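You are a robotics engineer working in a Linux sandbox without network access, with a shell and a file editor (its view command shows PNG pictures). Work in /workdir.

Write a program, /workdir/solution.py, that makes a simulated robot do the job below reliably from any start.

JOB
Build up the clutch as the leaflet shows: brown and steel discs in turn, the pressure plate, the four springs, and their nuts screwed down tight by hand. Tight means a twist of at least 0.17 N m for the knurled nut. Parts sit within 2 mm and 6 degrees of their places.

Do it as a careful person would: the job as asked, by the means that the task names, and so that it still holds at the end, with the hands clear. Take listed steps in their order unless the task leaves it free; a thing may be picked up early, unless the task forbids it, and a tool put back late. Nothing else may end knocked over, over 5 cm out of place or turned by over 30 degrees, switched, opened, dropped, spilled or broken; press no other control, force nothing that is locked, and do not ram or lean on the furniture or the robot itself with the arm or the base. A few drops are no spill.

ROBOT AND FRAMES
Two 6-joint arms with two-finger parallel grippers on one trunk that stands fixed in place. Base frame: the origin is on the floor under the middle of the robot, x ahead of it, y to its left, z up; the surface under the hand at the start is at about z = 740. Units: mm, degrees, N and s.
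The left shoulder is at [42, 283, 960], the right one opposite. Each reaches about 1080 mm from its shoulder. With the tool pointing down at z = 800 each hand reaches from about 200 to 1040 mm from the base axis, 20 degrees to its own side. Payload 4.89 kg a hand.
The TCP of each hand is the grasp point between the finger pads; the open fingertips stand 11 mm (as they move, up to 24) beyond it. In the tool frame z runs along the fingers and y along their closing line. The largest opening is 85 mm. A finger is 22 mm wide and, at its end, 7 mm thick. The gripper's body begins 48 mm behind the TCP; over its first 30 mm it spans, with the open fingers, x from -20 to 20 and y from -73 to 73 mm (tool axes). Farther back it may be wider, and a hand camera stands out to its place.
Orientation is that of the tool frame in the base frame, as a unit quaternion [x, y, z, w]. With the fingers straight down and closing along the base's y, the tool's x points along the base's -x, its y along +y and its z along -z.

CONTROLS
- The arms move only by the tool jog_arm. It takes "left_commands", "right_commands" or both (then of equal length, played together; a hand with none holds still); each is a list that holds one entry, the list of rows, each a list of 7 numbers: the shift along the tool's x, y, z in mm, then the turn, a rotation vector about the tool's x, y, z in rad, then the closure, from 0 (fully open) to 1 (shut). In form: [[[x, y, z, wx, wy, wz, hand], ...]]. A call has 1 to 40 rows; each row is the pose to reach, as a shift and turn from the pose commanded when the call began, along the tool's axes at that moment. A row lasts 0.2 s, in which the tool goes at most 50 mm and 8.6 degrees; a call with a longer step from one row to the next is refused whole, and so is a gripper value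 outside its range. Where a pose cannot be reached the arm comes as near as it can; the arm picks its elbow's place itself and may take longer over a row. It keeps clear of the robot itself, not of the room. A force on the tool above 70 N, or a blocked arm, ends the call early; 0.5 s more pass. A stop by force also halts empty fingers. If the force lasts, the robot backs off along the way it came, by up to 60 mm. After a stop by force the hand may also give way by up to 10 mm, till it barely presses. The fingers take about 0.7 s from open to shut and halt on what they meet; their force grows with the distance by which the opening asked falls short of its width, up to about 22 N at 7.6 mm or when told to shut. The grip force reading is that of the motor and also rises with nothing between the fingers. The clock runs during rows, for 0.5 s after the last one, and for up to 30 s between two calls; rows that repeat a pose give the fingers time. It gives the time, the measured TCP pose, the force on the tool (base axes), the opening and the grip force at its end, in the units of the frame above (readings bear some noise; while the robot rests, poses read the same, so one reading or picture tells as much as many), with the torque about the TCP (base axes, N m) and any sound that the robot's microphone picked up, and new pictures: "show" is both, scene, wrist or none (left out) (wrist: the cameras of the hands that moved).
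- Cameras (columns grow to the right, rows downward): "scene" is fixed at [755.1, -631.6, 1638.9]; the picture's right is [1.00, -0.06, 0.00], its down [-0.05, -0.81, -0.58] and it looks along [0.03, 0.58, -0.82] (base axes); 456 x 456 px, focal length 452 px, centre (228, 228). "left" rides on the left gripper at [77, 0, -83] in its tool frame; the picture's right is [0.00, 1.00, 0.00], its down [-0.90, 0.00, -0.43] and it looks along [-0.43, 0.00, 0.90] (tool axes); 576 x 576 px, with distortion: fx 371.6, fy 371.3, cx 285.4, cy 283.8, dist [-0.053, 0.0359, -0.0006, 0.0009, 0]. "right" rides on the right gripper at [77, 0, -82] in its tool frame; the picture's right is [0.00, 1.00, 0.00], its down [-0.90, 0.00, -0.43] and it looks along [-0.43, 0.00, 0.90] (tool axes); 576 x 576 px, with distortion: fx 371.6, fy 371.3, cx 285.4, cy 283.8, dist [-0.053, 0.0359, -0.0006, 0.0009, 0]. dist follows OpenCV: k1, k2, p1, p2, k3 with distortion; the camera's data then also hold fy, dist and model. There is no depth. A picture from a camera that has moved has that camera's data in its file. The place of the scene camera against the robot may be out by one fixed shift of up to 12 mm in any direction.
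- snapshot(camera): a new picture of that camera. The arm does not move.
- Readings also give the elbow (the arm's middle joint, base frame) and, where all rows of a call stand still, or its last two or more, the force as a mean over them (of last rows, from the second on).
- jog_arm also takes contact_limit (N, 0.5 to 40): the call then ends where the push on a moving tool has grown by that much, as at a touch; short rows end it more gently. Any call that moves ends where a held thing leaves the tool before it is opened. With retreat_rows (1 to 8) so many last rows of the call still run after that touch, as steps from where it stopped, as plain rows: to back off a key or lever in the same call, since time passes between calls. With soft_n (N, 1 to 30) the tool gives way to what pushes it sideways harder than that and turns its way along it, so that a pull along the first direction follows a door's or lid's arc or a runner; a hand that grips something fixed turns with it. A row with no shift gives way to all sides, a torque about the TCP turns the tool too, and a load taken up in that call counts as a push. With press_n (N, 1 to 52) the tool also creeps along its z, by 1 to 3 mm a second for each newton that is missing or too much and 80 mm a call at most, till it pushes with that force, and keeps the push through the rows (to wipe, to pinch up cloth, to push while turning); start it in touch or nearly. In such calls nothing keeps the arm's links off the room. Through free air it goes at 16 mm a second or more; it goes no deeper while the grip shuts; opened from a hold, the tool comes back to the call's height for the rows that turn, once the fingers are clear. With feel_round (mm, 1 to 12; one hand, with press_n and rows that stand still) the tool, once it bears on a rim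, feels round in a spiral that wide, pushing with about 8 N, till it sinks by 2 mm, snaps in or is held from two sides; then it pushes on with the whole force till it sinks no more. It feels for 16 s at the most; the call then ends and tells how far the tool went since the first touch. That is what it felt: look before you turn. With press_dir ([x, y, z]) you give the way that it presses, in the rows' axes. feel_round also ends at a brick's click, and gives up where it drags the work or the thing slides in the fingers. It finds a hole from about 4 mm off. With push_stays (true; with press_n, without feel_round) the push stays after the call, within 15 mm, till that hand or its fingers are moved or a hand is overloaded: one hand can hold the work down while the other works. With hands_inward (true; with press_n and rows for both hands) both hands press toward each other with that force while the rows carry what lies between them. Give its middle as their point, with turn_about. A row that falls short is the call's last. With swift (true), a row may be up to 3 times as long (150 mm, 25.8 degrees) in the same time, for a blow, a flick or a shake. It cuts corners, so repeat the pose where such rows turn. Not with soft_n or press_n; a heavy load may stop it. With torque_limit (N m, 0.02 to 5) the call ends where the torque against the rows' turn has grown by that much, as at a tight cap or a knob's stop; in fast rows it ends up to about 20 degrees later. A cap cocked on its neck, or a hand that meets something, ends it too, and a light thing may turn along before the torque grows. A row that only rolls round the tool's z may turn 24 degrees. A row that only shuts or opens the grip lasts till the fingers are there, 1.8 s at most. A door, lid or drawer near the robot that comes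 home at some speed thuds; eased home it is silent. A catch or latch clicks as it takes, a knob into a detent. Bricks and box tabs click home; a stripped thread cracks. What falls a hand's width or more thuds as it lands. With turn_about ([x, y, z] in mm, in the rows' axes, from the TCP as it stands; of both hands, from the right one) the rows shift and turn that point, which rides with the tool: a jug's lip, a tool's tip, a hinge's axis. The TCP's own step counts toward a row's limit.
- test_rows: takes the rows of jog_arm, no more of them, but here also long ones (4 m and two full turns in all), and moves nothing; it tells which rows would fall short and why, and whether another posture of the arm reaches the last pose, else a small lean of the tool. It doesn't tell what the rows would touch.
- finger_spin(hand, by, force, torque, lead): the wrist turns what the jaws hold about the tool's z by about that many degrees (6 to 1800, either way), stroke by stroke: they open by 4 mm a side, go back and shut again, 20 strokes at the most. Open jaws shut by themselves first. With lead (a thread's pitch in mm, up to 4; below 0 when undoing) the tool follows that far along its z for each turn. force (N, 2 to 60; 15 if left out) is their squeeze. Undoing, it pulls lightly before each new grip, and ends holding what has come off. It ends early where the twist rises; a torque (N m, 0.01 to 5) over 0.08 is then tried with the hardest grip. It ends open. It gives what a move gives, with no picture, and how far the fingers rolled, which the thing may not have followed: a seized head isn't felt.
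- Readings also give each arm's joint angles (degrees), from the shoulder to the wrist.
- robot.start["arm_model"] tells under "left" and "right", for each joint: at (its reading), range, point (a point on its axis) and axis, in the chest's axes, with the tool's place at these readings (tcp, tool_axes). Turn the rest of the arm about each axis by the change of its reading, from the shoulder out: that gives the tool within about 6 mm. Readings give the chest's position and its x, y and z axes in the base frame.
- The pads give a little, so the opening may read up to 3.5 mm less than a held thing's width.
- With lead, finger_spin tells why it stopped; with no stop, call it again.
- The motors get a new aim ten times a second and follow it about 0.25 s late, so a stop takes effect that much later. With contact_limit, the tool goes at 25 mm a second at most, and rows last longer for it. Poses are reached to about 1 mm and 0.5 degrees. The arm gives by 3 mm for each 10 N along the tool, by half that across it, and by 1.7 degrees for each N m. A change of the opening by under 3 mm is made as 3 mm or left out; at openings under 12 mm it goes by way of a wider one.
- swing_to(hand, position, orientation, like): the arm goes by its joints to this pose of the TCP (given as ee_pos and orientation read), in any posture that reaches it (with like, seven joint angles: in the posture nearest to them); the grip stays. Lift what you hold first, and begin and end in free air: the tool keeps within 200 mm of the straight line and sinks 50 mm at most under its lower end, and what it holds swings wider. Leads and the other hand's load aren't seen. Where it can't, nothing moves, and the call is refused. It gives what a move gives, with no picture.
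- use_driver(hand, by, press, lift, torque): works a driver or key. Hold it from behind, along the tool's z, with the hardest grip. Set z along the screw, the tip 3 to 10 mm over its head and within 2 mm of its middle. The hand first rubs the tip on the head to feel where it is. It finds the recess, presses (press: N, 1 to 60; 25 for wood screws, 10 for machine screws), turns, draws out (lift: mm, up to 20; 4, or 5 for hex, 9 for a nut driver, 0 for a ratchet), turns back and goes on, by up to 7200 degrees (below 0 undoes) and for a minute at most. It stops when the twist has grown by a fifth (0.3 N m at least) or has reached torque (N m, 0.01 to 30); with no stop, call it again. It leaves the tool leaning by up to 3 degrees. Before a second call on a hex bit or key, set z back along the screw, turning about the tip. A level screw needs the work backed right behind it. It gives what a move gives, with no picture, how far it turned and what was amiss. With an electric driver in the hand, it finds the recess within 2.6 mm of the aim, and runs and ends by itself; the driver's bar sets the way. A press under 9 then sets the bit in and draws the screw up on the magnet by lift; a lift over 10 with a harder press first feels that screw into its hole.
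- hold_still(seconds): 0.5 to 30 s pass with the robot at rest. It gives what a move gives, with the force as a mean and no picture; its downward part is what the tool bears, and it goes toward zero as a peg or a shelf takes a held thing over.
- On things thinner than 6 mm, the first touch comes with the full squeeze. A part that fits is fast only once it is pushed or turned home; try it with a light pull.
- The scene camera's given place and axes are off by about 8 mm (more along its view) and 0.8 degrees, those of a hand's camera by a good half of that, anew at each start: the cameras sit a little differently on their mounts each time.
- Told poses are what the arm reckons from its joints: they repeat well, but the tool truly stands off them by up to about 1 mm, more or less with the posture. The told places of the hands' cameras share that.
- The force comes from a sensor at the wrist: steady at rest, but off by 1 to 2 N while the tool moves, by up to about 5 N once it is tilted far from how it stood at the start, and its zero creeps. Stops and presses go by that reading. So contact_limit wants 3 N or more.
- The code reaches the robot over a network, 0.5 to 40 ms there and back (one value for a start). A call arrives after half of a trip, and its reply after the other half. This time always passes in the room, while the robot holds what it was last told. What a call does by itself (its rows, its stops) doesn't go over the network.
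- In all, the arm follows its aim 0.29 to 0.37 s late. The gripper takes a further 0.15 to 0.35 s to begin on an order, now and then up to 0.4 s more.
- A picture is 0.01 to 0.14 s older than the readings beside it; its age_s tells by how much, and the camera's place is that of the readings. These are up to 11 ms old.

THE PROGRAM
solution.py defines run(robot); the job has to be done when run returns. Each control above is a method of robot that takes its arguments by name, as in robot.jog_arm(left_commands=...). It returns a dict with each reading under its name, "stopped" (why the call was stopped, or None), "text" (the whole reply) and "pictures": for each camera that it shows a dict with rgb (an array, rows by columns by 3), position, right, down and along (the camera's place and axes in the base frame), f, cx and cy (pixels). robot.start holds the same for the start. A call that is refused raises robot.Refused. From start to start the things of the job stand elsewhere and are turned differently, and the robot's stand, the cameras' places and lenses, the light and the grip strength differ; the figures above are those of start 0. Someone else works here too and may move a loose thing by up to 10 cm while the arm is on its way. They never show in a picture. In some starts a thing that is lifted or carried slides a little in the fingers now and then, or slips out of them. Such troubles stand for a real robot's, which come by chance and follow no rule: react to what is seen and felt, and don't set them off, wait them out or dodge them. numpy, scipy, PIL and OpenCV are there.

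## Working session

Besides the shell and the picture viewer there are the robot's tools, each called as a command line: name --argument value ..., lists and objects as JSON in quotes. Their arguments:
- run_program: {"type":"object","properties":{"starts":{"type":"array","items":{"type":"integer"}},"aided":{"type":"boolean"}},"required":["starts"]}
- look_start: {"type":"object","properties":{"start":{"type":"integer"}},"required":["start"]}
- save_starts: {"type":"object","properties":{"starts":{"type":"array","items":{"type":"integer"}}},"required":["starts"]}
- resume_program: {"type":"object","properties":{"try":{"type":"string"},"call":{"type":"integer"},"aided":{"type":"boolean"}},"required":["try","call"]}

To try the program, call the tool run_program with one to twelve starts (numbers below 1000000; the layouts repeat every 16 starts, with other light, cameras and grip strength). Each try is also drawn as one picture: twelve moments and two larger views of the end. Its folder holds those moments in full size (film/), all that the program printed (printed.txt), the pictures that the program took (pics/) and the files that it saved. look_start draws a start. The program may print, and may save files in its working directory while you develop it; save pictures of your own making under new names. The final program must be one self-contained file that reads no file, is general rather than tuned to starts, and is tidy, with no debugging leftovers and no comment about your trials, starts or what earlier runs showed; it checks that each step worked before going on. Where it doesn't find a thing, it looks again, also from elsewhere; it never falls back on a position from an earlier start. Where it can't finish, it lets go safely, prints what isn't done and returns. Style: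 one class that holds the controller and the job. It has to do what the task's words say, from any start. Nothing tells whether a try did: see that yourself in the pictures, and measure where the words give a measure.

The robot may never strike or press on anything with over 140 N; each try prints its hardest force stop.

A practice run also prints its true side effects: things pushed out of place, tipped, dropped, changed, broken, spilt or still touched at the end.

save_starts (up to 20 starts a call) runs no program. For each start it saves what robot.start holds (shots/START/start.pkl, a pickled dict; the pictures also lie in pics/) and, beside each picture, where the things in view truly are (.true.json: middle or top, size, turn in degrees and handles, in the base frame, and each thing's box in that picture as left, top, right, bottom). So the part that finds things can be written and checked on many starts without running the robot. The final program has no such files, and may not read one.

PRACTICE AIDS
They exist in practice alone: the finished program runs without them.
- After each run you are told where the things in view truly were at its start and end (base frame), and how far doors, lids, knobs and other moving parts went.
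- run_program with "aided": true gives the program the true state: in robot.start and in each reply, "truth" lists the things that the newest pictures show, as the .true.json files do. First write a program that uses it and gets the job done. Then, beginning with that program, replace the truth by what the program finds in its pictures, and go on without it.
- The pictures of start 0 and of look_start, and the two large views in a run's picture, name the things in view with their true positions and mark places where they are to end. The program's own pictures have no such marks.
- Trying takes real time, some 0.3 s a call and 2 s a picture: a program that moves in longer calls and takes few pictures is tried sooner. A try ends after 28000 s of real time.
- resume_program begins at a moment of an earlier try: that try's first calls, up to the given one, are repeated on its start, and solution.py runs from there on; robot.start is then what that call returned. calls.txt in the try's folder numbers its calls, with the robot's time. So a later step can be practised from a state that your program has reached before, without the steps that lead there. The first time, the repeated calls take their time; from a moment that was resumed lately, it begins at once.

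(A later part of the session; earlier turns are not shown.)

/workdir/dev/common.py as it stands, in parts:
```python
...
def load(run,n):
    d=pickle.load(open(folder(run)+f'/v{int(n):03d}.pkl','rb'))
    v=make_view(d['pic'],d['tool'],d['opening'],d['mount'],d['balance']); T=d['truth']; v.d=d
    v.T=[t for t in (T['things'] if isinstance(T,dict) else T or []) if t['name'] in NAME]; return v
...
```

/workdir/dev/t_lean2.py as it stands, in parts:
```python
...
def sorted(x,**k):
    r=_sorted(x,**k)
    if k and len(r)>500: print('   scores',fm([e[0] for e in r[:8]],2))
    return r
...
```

run_program --starts '[56,57,58,59,1004,2013,30014,40015,500000,600001,700002,800003]'

```text
start 56: the program ran to its end; ended at 1458 s after 466 calls; force stops 0; side effects: none; picture: runs/028_start56/film.png
truly, at the start (base frame, mm): lined friction disc middle [708.0, 247.0, 754.0], turned -82.0 degrees; plain steel disc middle [708.0, 425.0, 753.0], turned -70.0 degrees; lined friction disc middle [880.0, -146.0, 754.0], turned -106.0 degrees; plain steel disc middle [886.0, 247.0, 753.0], turned -86.0 degrees; lined friction disc middle [886.0, 425.0, 754.0], turned -73.0 degrees; pressure plate middle [985.0, -345.0, 755.0], turned -79.0 degrees; coil spring middle [652.0, 2.0, 754.0], turned -27.0 degrees; coil spring middle [696.0, -59.0, 754.0], turned -33.0 degrees; coil spring middle [807.0, -304.0, 754.0], turned -66.0 degrees; coil spring middle [721.0, -285.0, 754.0], turned 51.0 degrees; knurled nut middle [680.0, -192.0, 746.0], turned -139.0 degrees; knurled nut middle [761.0, -106.0, 746.0], turned -85.0 degrees; knurled nut middle [622.0, -163.0, 746.0], turned -173.0 degrees; knurled nut middle [860.0, -408.0, 746.0], turned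 4.0 degrees
truly, at the end (base frame, mm): lined friction disc middle [830.0, 50.0, 793.0], turned -90.0 degrees; plain steel disc middle [830.0, 50.0, 796.0], turned -150.0 degrees; lined friction disc middle [830.0, 50.0, 798.0], turned 180.0 degrees; lined friction disc middle [830.0, 50.0, 788.0], turned -60.0 degrees; pressure plate middle [830.0, 50.0, 815.0], turned 0.0 degrees; coil spring middle [854.0, 74.0, 824.0], turned -26.0 degrees; coil spring middle [855.0, 25.0, 824.0], turned -25.0 degrees; coil spring middle [805.0, 74.0, 824.0], turned -34.0 degrees; coil spring middle [805.0, 25.0, 824.0], turned 86.0 degrees; knurled nut middle [855.0, 74.0, 844.0], turned -115.0 degrees; knurled nut middle [855.0, 25.0, 844.0], turned -53.0 degrees; knurled nut middle [805.0, 25.0, 844.0], turned -148.0 degrees; knurled nut middle [805.0, 74.0, 844.0], turned 51.0 degrees
Nut 1 is down and tight at 0.26 N m.
Nut 2 is down and tight at 0.26 N m.
Nut 3 is down and tight at 0.26 N m.
Nut 4 is down and tight at 0.26 N m.
The clutch is built up.

start 57: the program ran to its end; ended at 2323 s after 567 calls; force stops 0; side effects: none; picture: runs/028_start57/film.png
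truly, at the start (base frame, mm): lined friction disc middle [758.0, 297.0, 754.0], turned -82.0 degrees; plain steel disc middle [758.0, 475.0, 753.0], turned -70.0 degrees; lined friction disc middle [965.0, -94.0, 753.0], turned -99.0 degrees; plain steel disc middle [936.0, 297.0, 753.0], turned -86.0 degrees; lined friction disc middle [945.0, 477.0, 754.0], turned -75.0 degrees; pressure plate middle [989.0, -299.0, 755.0], turned -60.0 degrees; coil spring middle [802.0, 5.0, 754.0], turned 121.0 degrees; coil spring middle [821.0, -139.0, 754.0], turned -81.0 degrees; coil spring middle [781.0, -96.0, 754.0], turned 42.0 degrees; coil spring middle [773.0, -173.0, 754.0], turned 102.0 degrees; knurled nut middle [676.0, 9.0, 746.0], turned 80.0 degrees; knurled nut middle [733.0, -186.0, 746.0], turned -8.0 degrees; knurled nut middle [736.0, -276.0, 746.0], turned 52.0 degrees; knurled nut middle [663.0, -321.0, 746.0], turned 54.0 degrees
truly, at the end (base frame, mm): lined friction disc middle [880.0, 100.0, 793.0], turned -90.0 degrees; plain steel disc middle [880.0, 100.0, 796.0], turned -150.0 degrees; lined friction disc middle [880.0, 100.0, 798.0], turned 0.0 degrees; plain steel disc middle [880.0, 100.0, 790.0], turned -89.0 degrees; lined friction disc middle [880.0, 100.0, 788.0], turned -90.0 degrees; pressure plate middle [881.0, 100.0, 815.0], turned 0.0 degrees; coil spring middle [855.0, 124.0, 824.0], turned 32.0 degrees; coil spring middle [856.0, 74.0, 824.0], turned -68.0 degrees; coil spring middle [906.0, 75.0, 824.0], turned 66.0 degrees; coil spring middle [904.0, 125.0, 824.0], turned 105.0 degrees; knurled nut middle [905.0, 124.0, 844.0], turned 106.0 degrees; knurled nut middle [905.0, 75.0, 844.0], turned 25.0 degrees; knurled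 nut middle [855.0, 124.0, 844.0], turned -77.0 degrees; knurled nut middle [855.0, 75.0, 844.0], turned 107.0 degrees
Nut 1 is down and tight at 0.23 N m.
Nut 2 is down and tight at 0.26 N m.
Nut 3 is down and tight at 0.23 N m.
Nut 4 is down and tight at 0.26 N m.
The clutch is built up.

start 58: the program ran to its end; ended at 1719 s after 472 calls; force stops 0; side effects: none; picture: runs/028_start58/film.png
truly, at the start (base frame, mm): lined friction disc middle [758.0, 297.0, 754.0], turned -82.0 degrees; plain steel disc middle [729.0, 480.0, 752.0], turned -71.0 degrees; lined friction disc middle [936.0, -97.0, 754.0], turned -101.0 degrees; plain steel disc middle [936.0, 297.0, 753.0], turned -86.0 degrees; lined friction disc middle [936.0, 475.0, 754.0], turned -73.0 degrees; pressure plate middle [925.0, -405.0, 755.0], turned -38.0 degrees; coil spring middle [800.0, -59.0, 754.0], turned -108.0 degrees; coil spring middle [779.0, -113.0, 754.0], turned 14.0 degrees; coil spring middle [818.0, -174.0, 754.0], turned -25.0 degrees; coil spring middle [939.0, -232.0, 754.0], turned -12.0 degrees; knurled nut middle [723.0, 66.0, 746.0], turned -76.0 degrees; knurled nut middle [689.0, 17.0, 746.0], turned 104.0 degrees; knurled nut middle [704.0, -110.0, 746.0], turned -175.0 degrees; knurled nut middle [725.0, -263.0, 746.0], turned -70.0 degrees
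truly, at the end (base frame, mm): lined friction disc middle [880.0, 100.0, 793.0], turned -90.0 degrees; plain steel disc middle [880.0, 100.0, 796.0], turned -60.0 degrees; lined friction disc middle [880.0, 99.0, 798.0], turned 180.0 degrees; lined friction disc middle [880.0, 100.0, 788.0], turned -60.0 degrees; pressure plate middle [881.0, 100.0, 815.0], turned 0.0 degrees; coil spring middle [904.0, 125.0, 824.0], turned -89.0 degrees; coil spring middle [905.0, 75.0, 824.0], turned 33.0 degrees; coil spring middle [856.0, 74.0, 824.0], turned 2.0 degrees; coil spring middle [854.0, 124.0, 824.0], turned 23.0 degrees; knurled nut middle [905.0, 75.0, 844.0], turned -37.0 degrees; knurled nut middle [855.0, 75.0, 844.0], turned 132.0 degrees; knurled nut middle [905.0, 124.0, 844.0], turned -117.0 degrees; knurled nut middle [855.0, 124.0, 844.0], turned -34.0 degrees
Nut 1 is down and tight at 0.26 N m.
Nut 2 is down and tight at 0.26 N m.
Nut 3 is down and tight at 0.26 N m.
Nut 4 is down and tight at 0.26 N m.
The clutch is built up.

start 59: the program ran to its end; ended at 1813 s after 465 calls; force stops 0; side effects: none; picture: runs/028_start59/film.png
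truly, at the start (base frame, mm): lined friction disc middle [726.0, 340.0, 752.0], turned -80.0 degrees; plain steel disc middle [752.0, 527.0, 753.0], turned -73.0 degrees; lined friction disc middle [936.0, -47.0, 754.0], turned -101.0 degrees; plain steel disc middle [936.0, 347.0, 753.0], turned -86.0 degrees; lined friction disc middle [943.0, 526.0, 754.0], turned -76.0 degrees; pressure plate middle [954.0, -225.0, 755.0], turned -10.0 degrees; coil spring middle [748.0, 133.0, 754.0], turned 93.0 degrees; coil spring middle [709.0, -80.0, 754.0], turned -80.0 degrees; coil spring middle [763.0, -135.0, 754.0], turned 172.0 degrees; coil spring middle [796.0, -191.0, 754.0], turned 80.0 degrees; knurled nut middle [695.0, 122.0, 746.0], turned 64.0 degrees; knurled nut middle [690.0, 74.0, 746.0], turned 170.0 degrees; knurled nut middle [663.0, -146.0, 746.0], turned 149.0 degrees; knurled nut middle [782.0, -236.0, 746.0], turned 68.0 degrees
truly, at the end (base frame, mm): lined friction disc middle [880.0, 150.0, 788.0], turned -90.0 degrees; plain steel disc middle [880.0, 150.0, 796.0], turned -90.0 degrees; lined friction disc middle [880.0, 150.0, 798.0], turned 180.0 degrees; lined friction disc middle [880.0, 150.0, 793.0], turned -90.0 degrees; pressure plate middle [881.0, 149.0, 815.0], turned 0.0 degrees; coil spring middle [856.0, 125.0, 824.0], turned 90.0 degrees; coil spring middle [904.0, 174.0, 824.0], turned -64.0 degrees; coil spring middle [905.0, 125.0, 824.0], turned -58.0 degrees; coil spring middle [855.0, 174.0, 824.0], turned 97.0 degrees; knurled nut middle [855.0, 125.0, 844.0], turned 95.0 degrees; knurled nut middle [905.0, 174.0, 844.0], turned -120.0 degrees; knurled nut middle [905.0, 125.0, 844.0], turned -172.0 degrees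; knurled nut middle [855.0, 174.0, 844.0], turned 138.0 degrees
Nut 1 is down and tight at 0.23 N m.
Nut 2 is down and tight at 0.26 N m.
Nut 3 is down and tight at 0.23 N m.
Nut 4 is down and tight at 0.26 N m.
The clutch is built up.

start 1004: the program ran to its end; ended at 1605 s after 487 calls; force stops 0; side effects: none; picture: runs/028_start1004/film.png
truly, at the start (base frame, mm): lined friction disc middle [708.0, 247.0, 754.0], turned -82.0 degrees; plain steel disc middle [700.0, 428.0, 753.0], turned -71.0 degrees; lined friction disc middle [886.0, -147.0, 754.0], turned -101.0 degrees; plain steel disc middle [886.0, 247.0, 753.0], turned -86.0 degrees; lined friction disc middle [886.0, 425.0, 754.0], turned -73.0 degrees; pressure plate middle [880.0, -388.0, 755.0], turned -149.0 degrees; coil spring middle [647.0, -21.0, 754.0], turned -73.0 degrees; coil spring middle [770.0, -163.0, 754.0], turned 159.0 degrees; coil spring middle [686.0, -142.0, 754.0], turned -5.0 degrees; coil spring middle [763.0, -337.0, 754.0], turned 85.0 degrees; knurled nut middle [694.0, -1.0, 746.0], turned -103.0 degrees; knurled nut middle [679.0, -212.0, 746.0], turned -86.0 degrees; knurled nut middle [718.0, -326.0, 746.0], turned 97.0 degrees; knurled nut middle [641.0, -312.0, 746.0], turned 108.0 degrees
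truly, at the end (base frame, mm): lined friction disc middle [830.0, 50.0, 793.0], turned -90.0 degrees; plain steel disc middle [830.0, 50.0, 796.0], turned -150.0 degrees; lined friction disc middle [830.0, 50.0, 798.0], turned -150.0 degrees; plain steel disc middle [830.0, 50.0, 790.0], turned -91.0 degrees; lined friction disc middle [830.0, 50.0, 788.0], turned -90.0 degrees; pressure plate middle [830.0, 50.0, 815.0], turned -90.0 degrees; coil spring middle [854.0, 26.0, 824.0], turned -55.0 degrees; coil spring middle [805.0, 26.0, 824.0], turned -172.0 degrees; coil spring middle [855.0, 75.0, 824.0], turned 16.0 degrees; coil spring middle [806.0, 75.0, 824.0], turned 110.0 degrees; knurled nut middle [855.0, 74.0, 844.0], turned -84.0 degrees; knurled nut middle [855.0, 25.0, 844.0], turned -114.0 degrees; knurled nut middle [805.0, 74.0, 844.0], turned 144.0 degrees; knurled nut middle [805.0, 25.0, 844.0], turned 135.0 degrees
Nut 1 is down and tight at 0.26 N m.
Nut 2 is down and tight at 0.26 N m.
Nut 3 is down and tight at 0.26 N m.
Nut 4 is down and tight at 0.26 N m.
The clutch is built up.

start 2013: the program ran to its end; ended at 1513 s after 486 calls; force stops 0; side effects: none; picture: runs/028_start2013/film.png
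truly, at the start (base frame, mm): lined friction disc middle [758.0, 247.0, 754.0], turned -82.0 degrees; plain steel disc middle [758.0, 425.0, 753.0], turned -70.0 degrees; lined friction disc middle [936.0, -147.0, 754.0], turned -101.0 degrees; plain steel disc middle [936.0, 247.0, 753.0], turned -86.0 degrees; lined friction disc middle [1011.0, 425.0, 749.0], turned -73.0 degrees; pressure plate middle [968.0, -323.0, 755.0], turned -73.0 degrees; coil spring middle [684.0, 41.0, 754.0], turned -42.0 degrees; coil spring middle [727.0, -176.0, 754.0], turned 6.0 degrees; coil spring middle [823.0, -115.0, 754.0], turned 81.0 degrees; coil spring middle [819.0, -247.0, 754.0], turned -104.0 degrees; knurled nut middle [759.0, -57.0, 746.0], turned -26.0 degrees; knurled nut middle [709.0, -49.0, 746.0], turned -94.0 degrees; knurled nut middle [680.0, -210.0, 746.0], turned -158.0 degrees; knurled nut middle [817.0, -330.0, 746.0], turned 93.0 degrees
truly, at the end (base frame, mm): lined friction disc middle [880.0, 51.0, 788.0], turned -90.0 degrees; plain steel disc middle [880.0, 50.0, 796.0], turned -150.0 degrees; lined friction disc middle [880.0, 50.0, 798.0], turned -90.0 degrees; lined friction disc middle [880.0, 50.0, 793.0], turned -150.0 degrees; pressure plate middle [880.0, 50.0, 815.0], turned 0.0 degrees; coil spring middle [905.0, 76.0, 824.0], turned -54.0 degrees; coil spring middle [904.0, 26.0, 824.0], turned 12.0 degrees; coil spring middle [855.0, 25.0, 824.0], turned 90.0 degrees; coil spring middle [855.0, 75.0, 824.0], turned -71.0 degrees; knurled nut middle [905.0, 75.0, 844.0], turned -12.0 degrees; knurled nut middle [905.0, 25.0, 844.0], turned -46.0 degrees; knurled nut middle [855.0, 25.0, 844.0], turned -129.0 degrees; knurled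 nut middle [855.0, 75.0, 844.0], turned 140.0 degrees
Nut 1 is down and tight at 0.26 N m.
Nut 2 is down and tight at 0.26 N m.
Nut 3 is down and tight at 0.26 N m.
Nut 4 is down and tight at 0.26 N m.
The clutch is built up.

start 30014: the program ran to its end; ended at 1474 s after 460 calls; force stops 0; side effects: none; picture: runs/028_start30014/film.png
truly, at the start (base frame, mm): lined friction disc middle [758.0, 247.0, 754.0], turned -82.0 degrees; plain steel disc middle [758.0, 425.0, 753.0], turned -70.0 degrees; lined friction disc middle [944.0, -153.0, 754.0], turned -100.0 degrees; plain steel disc middle [936.0, 247.0, 753.0], turned -86.0 degrees; lined friction disc middle [942.0, 423.0, 754.0], turned -77.0 degrees; pressure plate middle [938.0, -326.0, 755.0], turned -91.0 degrees; coil spring middle [766.0, 16.0, 754.0], turned 18.0 degrees; coil spring middle [726.0, -62.0, 754.0], turned -116.0 degrees; coil spring middle [779.0, -196.0, 754.0], turned 57.0 degrees; coil spring middle [830.0, -275.0, 754.0], turned 66.0 degrees; knurled nut middle [673.0, -59.0, 746.0], turned 129.0 degrees; knurled nut middle [728.0, -132.0, 746.0], turned -92.0 degrees; knurled nut middle [667.0, -218.0, 746.0], turned 17.0 degrees; knurled nut middle [719.0, -226.0, 746.0], turned -105.0 degrees
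truly, at the end (base frame, mm): lined friction disc middle [880.0, 50.0, 793.0], turned -90.0 degrees; lined friction disc middle [879.0, 50.0, 798.0], turned -60.0 degrees; lined friction disc middle [880.0, 49.0, 788.0], turned -90.0 degrees; pressure plate middle [880.0, 50.0, 815.0], turned 0.0 degrees; coil spring middle [905.0, 75.0, 824.0], turned 19.0 degrees; coil spring middle [904.0, 25.0, 824.0], turned -103.0 degrees; coil spring middle [854.0, 25.0, 824.0], turned 65.0 degrees; coil spring middle [855.0, 74.0, 824.0], turned 95.0 degrees; knurled nut middle [905.0, 74.0, 844.0], turned 154.0 degrees; knurled nut middle [905.0, 25.0, 844.0], turned -36.0 degrees; knurled nut middle [855.0, 25.0, 844.0], turned 56.0 degrees; knurled nut middle [855.0, 74.0, 844.0], turned -70.0 degrees
Nut 1 is down and tight at 0.26 N m.
Nut 2 is down and tight at 0.26 N m.
Nut 3 is down and tight at 0.26 N m.
Nut 4 is down and tight at 0.26 N m.
The clutch is built up.

start 40015: the program ran to its end; ended at 1677 s after 446 calls; force stops 0; side effects: none; picture: runs/028_start40015/film.png
truly, at the start (base frame, mm): lined friction disc middle [681.0, 396.0, 749.0], turned -84.0 degrees; plain steel disc middle [708.0, 575.0, 753.0], turned -70.0 degrees; lined friction disc middle [886.0, 3.0, 754.0], turned -101.0 degrees; plain steel disc middle [886.0, 397.0, 753.0], turned -86.0 degrees; lined friction disc middle [886.0, 575.0, 754.0], turned -73.0 degrees; pressure plate middle [972.0, -181.0, 755.0], turned -90.0 degrees; coil spring middle [731.0, 121.0, 754.0], turned -62.0 degrees; coil spring middle [693.0, 13.0, 754.0], turned 14.0 degrees; coil spring middle [751.0, -112.0, 754.0], turned 82.0 degrees; coil spring middle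 [907.0, -281.0, 754.0], turned 52.0 degrees; knurled nut middle [638.0, 83.0, 746.0], turned -178.0 degrees; knurled nut middle [768.0, 5.0, 746.0], turned 69.0 degrees; knurled nut middle [750.0, -42.0, 746.0], turned 80.0 degrees; knurled nut middle [643.0, -224.0, 746.0], turned 128.0 degrees
truly, at the end (base frame, mm): lined friction disc middle [830.0, 200.0, 793.0], turned -90.0 degrees; lined friction disc middle [830.0, 200.0, 798.0], turned -120.0 degrees; lined friction disc middle [830.0, 200.0, 788.0], turned -90.0 degrees; pressure plate middle [830.0, 200.0, 815.0], turned -90.0 degrees; coil spring middle [805.0, 175.0, 824.0], turned -84.0 degrees; coil spring middle [856.0, 224.0, 824.0], turned 28.0 degrees; coil spring middle [854.0, 175.0, 824.0], turned 101.0 degrees; coil spring middle [805.0, 224.0, 824.0], turned 97.0 degrees; knurled nut middle [855.0, 175.0, 844.0], turned -136.0 degrees; knurled nut middle [805.0, 225.0, 844.0], turned 104.0 degrees; knurled nut middle [805.0, 175.0, 844.0], turned 82.0 degrees; knurled nut middle [855.0, 225.0, 844.0], turned 152.0 degrees
Nut 1 is down and tight at 0.26 N m.
Nut 2 is down and tight at 0.26 N m.
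Nut 3 is down and tight at 0.26 N m.
Nut 4 is down and tight at 0.26 N m.
The clutch is built up.

start 500000: the program ran to its end; ended at 1510 s after 516 calls; force stops 0; side effects: none; picture: runs/028_start500000/film.png
truly, at the start (base frame, mm): lined friction disc middle [680.0, 290.0, 753.0], turned -82.0 degrees; plain steel disc middle [704.0, 505.0, 753.0], turned -73.0 degrees; lined friction disc middle [923.0, -96.0, 749.0], turned -102.0 degrees; plain steel disc middle [886.0, 297.0, 753.0], turned -86.0 degrees; lined friction disc middle [886.0, 475.0, 754.0], turned -73.0 degrees; pressure plate middle [952.0, -358.0, 755.0], turned 15.0 degrees; coil spring middle [742.0, -59.0, 754.0], turned -112.0 degrees; coil spring middle [697.0, -55.0, 754.0], turned -37.0 degrees; coil spring middle [798.0, -108.0, 754.0], turned 113.0 degrees; coil spring middle [860.0, -238.0, 754.0], turned -132.0 degrees; knurled nut middle [729.0, 17.0, 746.0], turned 118.0 degrees; knurled nut middle [605.0, -85.0, 746.0], turned 155.0 degrees; knurled nut middle [769.0, -159.0, 746.0], turned 31.0 degrees; knurled nut middle [711.0, -302.0, 746.0], turned -149.0 degrees
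truly, at the end (base frame, mm): lined friction disc middle [830.0, 100.0, 793.0], turned -60.0 degrees; plain steel disc middle [830.0, 99.0, 796.0], turned -90.0 degrees; lined friction disc middle [830.0, 99.0, 798.0], turned -150.0 degrees; lined friction disc middle [830.0, 100.0, 788.0], turned -90.0 degrees; pressure plate middle [830.0, 100.0, 815.0], turned 90.0 degrees; coil spring middle [854.0, 124.0, 824.0], turned -89.0 degrees; coil spring middle [855.0, 74.0, 824.0], turned -37.0 degrees; coil spring middle [805.0, 75.0, 824.0], turned 127.0 degrees; coil spring middle [806.0, 124.0, 824.0], turned -89.0 degrees; knurled nut middle [805.0, 75.0, 844.0], turned 111.0 degrees; knurled nut middle [855.0, 75.0, 844.0], turned -166.0 degrees; knurled nut middle [855.0, 124.0, 844.0], turned 77.0 degrees; knurled nut middle [805.0, 124.0, 844.0], turned 15.0 degrees
Nut 1 is down and tight at 0.26 N m.
Nut 2 is down and tight at 0.26 N m.
Nut 3 is down and tight at 0.26 N m.
Nut 4 is down and tight at 0.26 N m.
The clutch is built up.

start 600001: the program ran to its end; ended at 2559 s after 544 calls; force stops 0; side effects: none; picture: runs/028_start600001/film.png
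truly, at the start (base frame, mm): lined friction disc middle [758.0, 247.0, 754.0], turned -82.0 degrees; plain steel disc middle [758.0, 425.0, 753.0], turned -70.0 degrees; lined friction disc middle [942.0, -150.0, 754.0], turned -100.0 degrees; plain steel disc middle [936.0, 247.0, 753.0], turned -86.0 degrees; lined friction disc middle [936.0, 425.0, 754.0], turned -73.0 degrees; pressure plate middle [969.0, -369.0, 755.0], turned 11.0 degrees; coil spring middle [755.0, -101.0, 754.0], turned -112.0 degrees; coil spring middle [714.0, -129.0, 754.0], turned -90.0 degrees; coil spring middle [817.0, -206.0, 754.0], turned 44.0 degrees; coil spring middle [842.0, -337.0, 754.0], turned 60.0 degrees; knurled nut middle [665.0, -102.0, 746.0], turned -163.0 degrees; knurled nut middle [781.0, -161.0, 746.0], turned -3.0 degrees; knurled nut middle [683.0, -319.0, 746.0], turned -159.0 degrees; knurled nut middle [766.0, -340.0, 746.0], turned -160.0 degrees
truly, at the end (base frame, mm): lined friction disc middle [880.0, 50.0, 793.0], turned -90.0 degrees; plain steel disc middle [880.0, 50.0, 796.0], turned -150.0 degrees; lined friction disc middle [880.0, 50.0, 798.0], turned -60.0 degrees; lined friction disc middle [880.0, 49.0, 788.0], turned -90.0 degrees; pressure plate middle [879.0, 50.0, 815.0], turned 90.0 degrees; coil spring middle [904.0, 74.0, 824.0], turned -88.0 degrees; coil spring middle [904.0, 25.0, 824.0], turned -77.0 degrees; coil spring middle [855.0, 25.0, 824.0], turned 80.0 degrees; coil spring middle [855.0, 75.0, 824.0], turned 90.0 degrees; knurled nut middle [905.0, 74.0, 844.0], turned -136.0 degrees; knurled nut middle [905.0, 25.0, 844.0], turned 48.0 degrees; knurled nut middle [855.0, 25.0, 844.0], turned -115.0 degrees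; knurled nut middle [855.0, 74.0, 844.0], turned -111.0 degrees
Nut 1 is down and tight at 0.205 N m.
Nut 2 is down and tight at 0.23 N m.
Nut 3 is down and tight at 0.23 N m.
Nut 4 is down and tight at 0.23 N m.
The clutch is built up.

start 700002: the program ran to its end; ended at 1460 s after 457 calls; force stops 0; side effects: none; picture: runs/028_start700002/film.png
truly, at the start (base frame, mm): lined friction disc middle [708.0, 297.0, 754.0], turned -82.0 degrees; plain steel disc middle [680.0, 481.0, 752.0], turned -70.0 degrees; lined friction disc middle [882.0, -103.0, 754.0], turned -102.0 degrees; plain steel disc middle [886.0, 297.0, 753.0], turned -86.0 degrees; lined friction disc middle [886.0, 475.0, 754.0], turned -73.0 degrees; pressure plate middle [875.0, -421.0, 755.0], turned 119.0 degrees; coil spring middle [710.0, 90.0, 754.0], turned -102.0 degrees; coil spring middle [629.0, -22.0, 754.0], turned -142.0 degrees; coil spring middle [708.0, -78.0, 754.0], turned 37.0 degrees; coil spring middle [809.0, -257.0, 754.0], turned -126.0 degrees; knurled nut middle [737.0, -174.0, 746.0], turned 65.0 degrees; knurled nut middle [637.0, -206.0, 746.0], turned -14.0 degrees; knurled nut middle [661.0, -159.0, 746.0], turned -96.0 degrees; knurled nut middle [750.0, -231.0, 746.0], turned 16.0 degrees
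truly, at the end (base frame, mm): lined friction disc middle [830.0, 100.0, 793.0], turned -90.0 degrees; plain steel disc middle [830.0, 100.0, 796.0], turned -60.0 degrees; lined friction disc middle [830.0, 100.0, 798.0], turned 0.0 degrees; lined friction disc middle [830.0, 100.0, 788.0], turned -90.0 degrees; pressure plate middle [830.0, 99.0, 815.0], turned -180.0 degrees; coil spring middle [856.0, 74.0, 824.0], turned -97.0 degrees; coil spring middle [805.0, 75.0, 824.0], turned -132.0 degrees; coil spring middle [854.0, 124.0, 824.0], turned 58.0 degrees; coil spring middle [806.0, 124.0, 824.0], turned -72.0 degrees; knurled nut middle [855.0, 75.0, 844.0], turned 104.0 degrees; knurled nut middle [855.0, 124.0, 844.0], turned 9.0 degrees; knurled nut middle [805.0, 75.0, 844.0], turned -67.0 degrees; knurled nut middle [805.0, 124.0, 844.0], turned 60.0 degrees
Nut 1 is down and tight at 0.26 N m.
Nut 2 is down and tight at 0.26 N m.
Nut 3 is down and tight at 0.26 N m.
Nut 4 is down and tight at 0.26 N m.
The clutch is built up.

start 800003: the program ran to its end; ended at 1479 s after 458 calls; force stops 0; side effects: none; picture: runs/028_start800003/film.png
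truly, at the start (base frame, mm): lined friction disc middle [708.0, 247.0, 754.0], turned -82.0 degrees; plain steel disc middle [708.0, 425.0, 753.0], turned -70.0 degrees; lined friction disc middle [886.0, -147.0, 754.0], turned -101.0 degrees; plain steel disc middle [886.0, 247.0, 753.0], turned -86.0 degrees; lined friction disc middle [925.0, 463.0, 750.0], turned -69.0 degrees; pressure plate middle [885.0, -384.0, 755.0], turned -22.0 degrees; coil spring middle [632.0, -62.0, 754.0], turned -137.0 degrees; coil spring middle [627.0, -139.0, 754.0], turned 70.0 degrees; coil spring middle [715.0, -214.0, 754.0], turned 53.0 degrees; coil spring middle [733.0, -412.0, 754.0], turned 123.0 degrees; knurled nut middle [705.0, -152.0, 746.0], turned -80.0 degrees; knurled nut middle [605.0, -190.0, 746.0], turned 105.0 degrees; knurled nut middle [748.0, -323.0, 746.0], turned -37.0 degrees; knurled nut middle [619.0, -373.0, 746.0], turned -119.0 degrees
truly, at the end (base frame, mm): lined friction disc middle [830.0, 49.0, 793.0], turned -90.0 degrees; lined friction disc middle [830.0, 50.0, 798.0], turned -150.0 degrees; lined friction disc middle [830.0, 50.0, 788.0], turned -90.0 degrees; pressure plate middle [830.0, 49.0, 815.0], turned 0.0 degrees; coil spring middle [856.0, 74.0, 824.0], turned 91.0 degrees; coil spring middle [806.0, 24.0, 824.0], turned 60.0 degrees; coil spring middle [805.0, 74.0, 824.0], turned 174.0 degrees; knurled nut middle [855.0, 25.0, 844.0], turned -45.0 degrees; knurled nut middle [855.0, 74.0, 844.0], turned 131.0 degrees; knurled nut middle [805.0, 74.0, 844.0], turned 10.0 degrees; knurled nut middle [805.0, 25.0, 844.0], turned -69.0 degrees
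Nut 1 is down and tight at 0.26 N m.
Nut 2 is down and tight at 0.26 N m.
Nut 3 is down and tight at 0.26 N m.
Nut 4 is down and tight at 0.26 N m.
The clutch is built up.
```

```bash
cd /workdir && python - <<'EOF'
import cv2,glob,json,numpy as np
fs=sorted(glob.glob('runs/028_start800003/pics/*_left.png'))
ims=[cv2.imread(fs[-1])]
# last views of the whole basket
wide=[f for f in fs if 960<json.load(open(f[:-4]+'.json'))['position'][2]<1000 and abs(json.load(open(f[:-4]+'.json'))['position'][0]-740)<25]
print(wide[-6:])
ims=[cv2.imread(wide[-1]),cv2.imread(fs[-1])]
cv2.imwrite('view/v.png',np.hstack(ims))
for d in sorted(glob.glob('runs/02[78]_start*')):
    J=[(f.split('/')[-1],json.load(open(f))) for f in sorted(glob.glob(d+'/pics/*.json'))]
    high=[n[:-5] for n,j in J if int(n[:3])>30 and 'scene' not in n and j['position'][2]>1100]
    print(d,len(J),'pictures; high looks after the first survey:',high, '; spins',open(d+'/calls.txt').read().count('finger_spin'))
EOF
md5sum solution.py dev/final_v2.py runs/028_start56/solution.py
```

```text
['runs/028_start800003/pics/324_left.png', 'runs/028_start800003/pics/388_left.png', 'runs/028_start800003/pics/433_left.png', 'runs/028_start800003/pics/482_left.png', 'runs/028_start800003/pics/484_left.png', 'runs/028_start800003/pics/493_left.png']
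runs/027_start44 137 pictures; high looks after the first survey: ['218_left', '521_right'] ; spins 25
runs/027_start45 128 pictures; high looks after the first survey: [] ; spins 20
runs/027_start46 126 pictures; high looks after the first survey: ['152_right'] ; spins 20
runs/027_start47 124 pictures; high looks after the first survey: [] ; spins 20
runs/027_start48 125 pictures; high looks after the first survey: [] ; spins 20
runs/027_start49 132 pictures; high looks after the first survey: ['243_left'] ; spins 20
runs/027_start50 126 pictures; high looks after the first survey: [] ; spins 21
runs/027_start51 134 pictures; high looks after the first survey: [] ; spins 26
runs/027_start52 136 pictures; high looks after the first survey: ['148_left'] ; spins 29
runs/027_start53 135 pictures; high looks after the first survey: ['311_left'] ; spins 20
runs/027_start54 133 pictures; high looks after the first survey: ['170_right', '299_left'] ; spins 20
runs/027_start55 127 pictures; high looks after the first survey: [] ; spins 21
runs/028_start1004 129 pictures; high looks after the first survey: [] ; spins 20
runs/028_start2013 131 pictures; high looks after the first survey: [] ; spins 20
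runs/028_start30014 124 pictures; high looks after the first survey: [] ; spins 20
runs/028_start40015 127 pictures; high looks after the first survey: ['147_left'] ; spins 22
runs/028_start500000 139 pictures; high looks after the first survey: ['178_right'] ; spins 21
runs/028_start56 125 pictures; high looks after the first survey: [] ; spins 20
runs/028_start57 148 pictures; high looks after the first survey: ['498_left', '542_left'] ; spins 29
runs/028_start58 128 pictures; high looks after the first survey: [] ; spins 21
runs/028_start59 129 pictures; high looks after the first survey: [] ; spins 26
runs/028_start600001 142 pictures; high looks after the first survey: [] ; spins 33
runs/028_start700002 123 pictures; high looks after the first survey: [] ; spins 20
runs/028_start800003 127 pictures; high looks after the first survey: ['363_left'] ; spins 20
303589a0a07664f290ec606bcd803c8d  solution.py
303589a0a07664f290ec606bcd803c8d  dev/final_v2.py
303589a0a07664f290ec606bcd803c8d  runs/028_start56/solution.py
```

View /workdir/view/v.png

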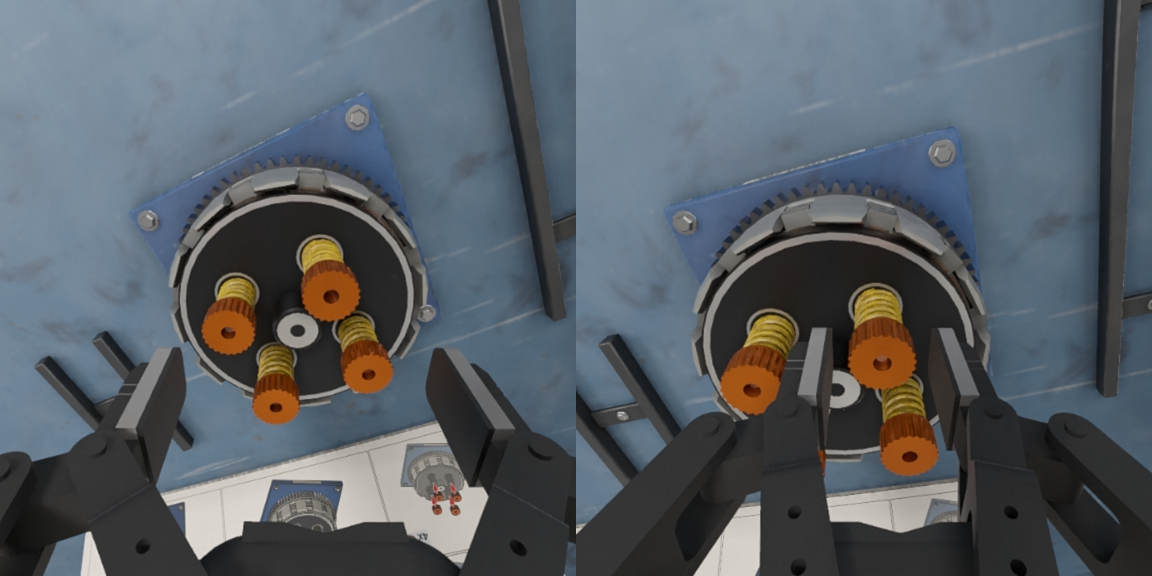

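```bash
cd /workdir && python - <<'EOF'
import cv2,glob,json,numpy as np
rows=[]
for d in sorted(glob.glob('runs/02[78]_start*')):
    fs=sorted(glob.glob(d+'/pics/*.json')); J=[json.load(open(f)) for f in fs]
    for i,(f,j) in enumerate(zip(fs,J)):
        n=f.split('/')[-1]
        if int(n[:3])>30 and 'scene' not in n and j['position'][2]>1100:
            yaw=np.degrees(np.arctan2(-j['right'][0],j['right'][1]))
            print(d[9:],n,'yaw',round(yaw),'prev',fs[i-1].split('/')[-1],np.round(J[i-1]['position']),'now',np.round(j['position']))
            ims=[cv2.resize(cv2.imread(g[:-5]+'.png'),(256,256),interpolation=cv2.INTER_AREA) for g in (fs[i-1],f)]
            im=np.hstack(ims); cv2.putText(im,d[9:]+' '+n[:-5],(4,16),0,0.55,(0,255,255),2); rows.append(im)
while len(rows)%3: rows.append(rows[0]*0)
cv2.imwrite('view/v.png',np.vstack([np.hstack(rows[i:i+3]) for i in range(0,len(rows),3)]))
EOF
```

```text
start44 218_left.json yaw 0 prev 207_left.json [829. -18. 976.] now [ 505.   27. 1152.]
start44 521_right.json yaw 0 prev 508_right.json [ 640. -328.  884.] now [ 527.  -95. 1153.]
start46 152_right.json yaw 0 prev 138_right.json [ 859. -202.  880.] now [ 793. -176. 1154.]
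start49 243_left.json yaw 0 prev 236_left.json [682. -59. 901.] now [ 5.460e+02 -1.000e+00  1.153e+03]
start52 148_left.json yaw 0 prev 140_left.json [ 852. -109.  900.] now [ 571.  125. 1153.]
start53 311_left.json yaw 0 prev 302_left.json [ 773.   57. 1001.] now [ 532.  -38. 1153.]
start54 170_right.json yaw 0 prev 160_right.json [ 845. -279.  896.] now [ 747. -186. 1153.]
start54 299_left.json yaw 0 prev 293_left.json [ 679. -179.  889.] now [ 669.  -40. 1152.]
start40015 147_left.json yaw 0 prev 136_left.json [822.  79. 880.] now [ 756.   81. 1154.]
start500000 178_right.json yaw 0 prev 168_right.json [ 875. -358.  895.] now [ 729. -298. 1153.]
start57 498_left.json yaw 0 prev 492_left.json [ 667. -207.  878.] now [ 635. -116. 1152.]
start57 542_left.json yaw 0 prev 531_left.json [778. 138. 960.] now [ 532.   39. 1153.]
start800003 363_left.json yaw 0 prev 357_left.json [ 530. -170.  893.] now [ 636.  -42. 1153.]
```

View /workdir/view/v.png

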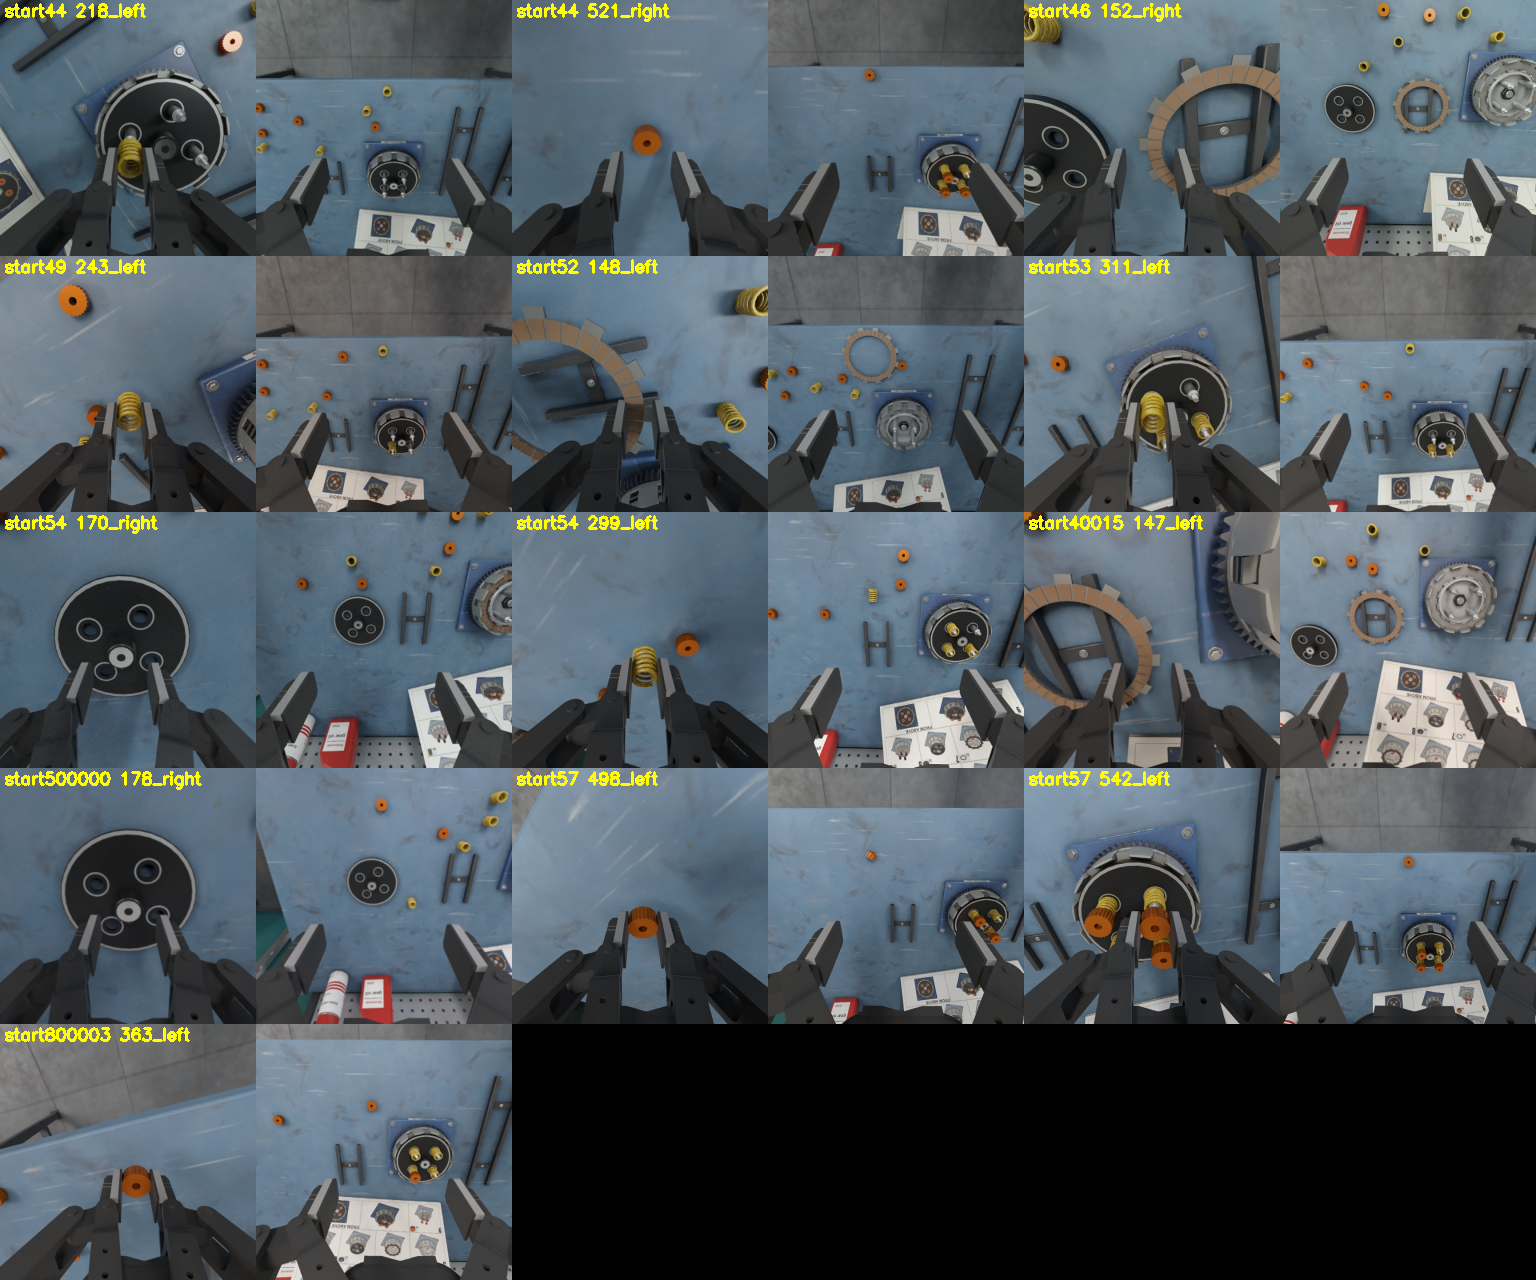

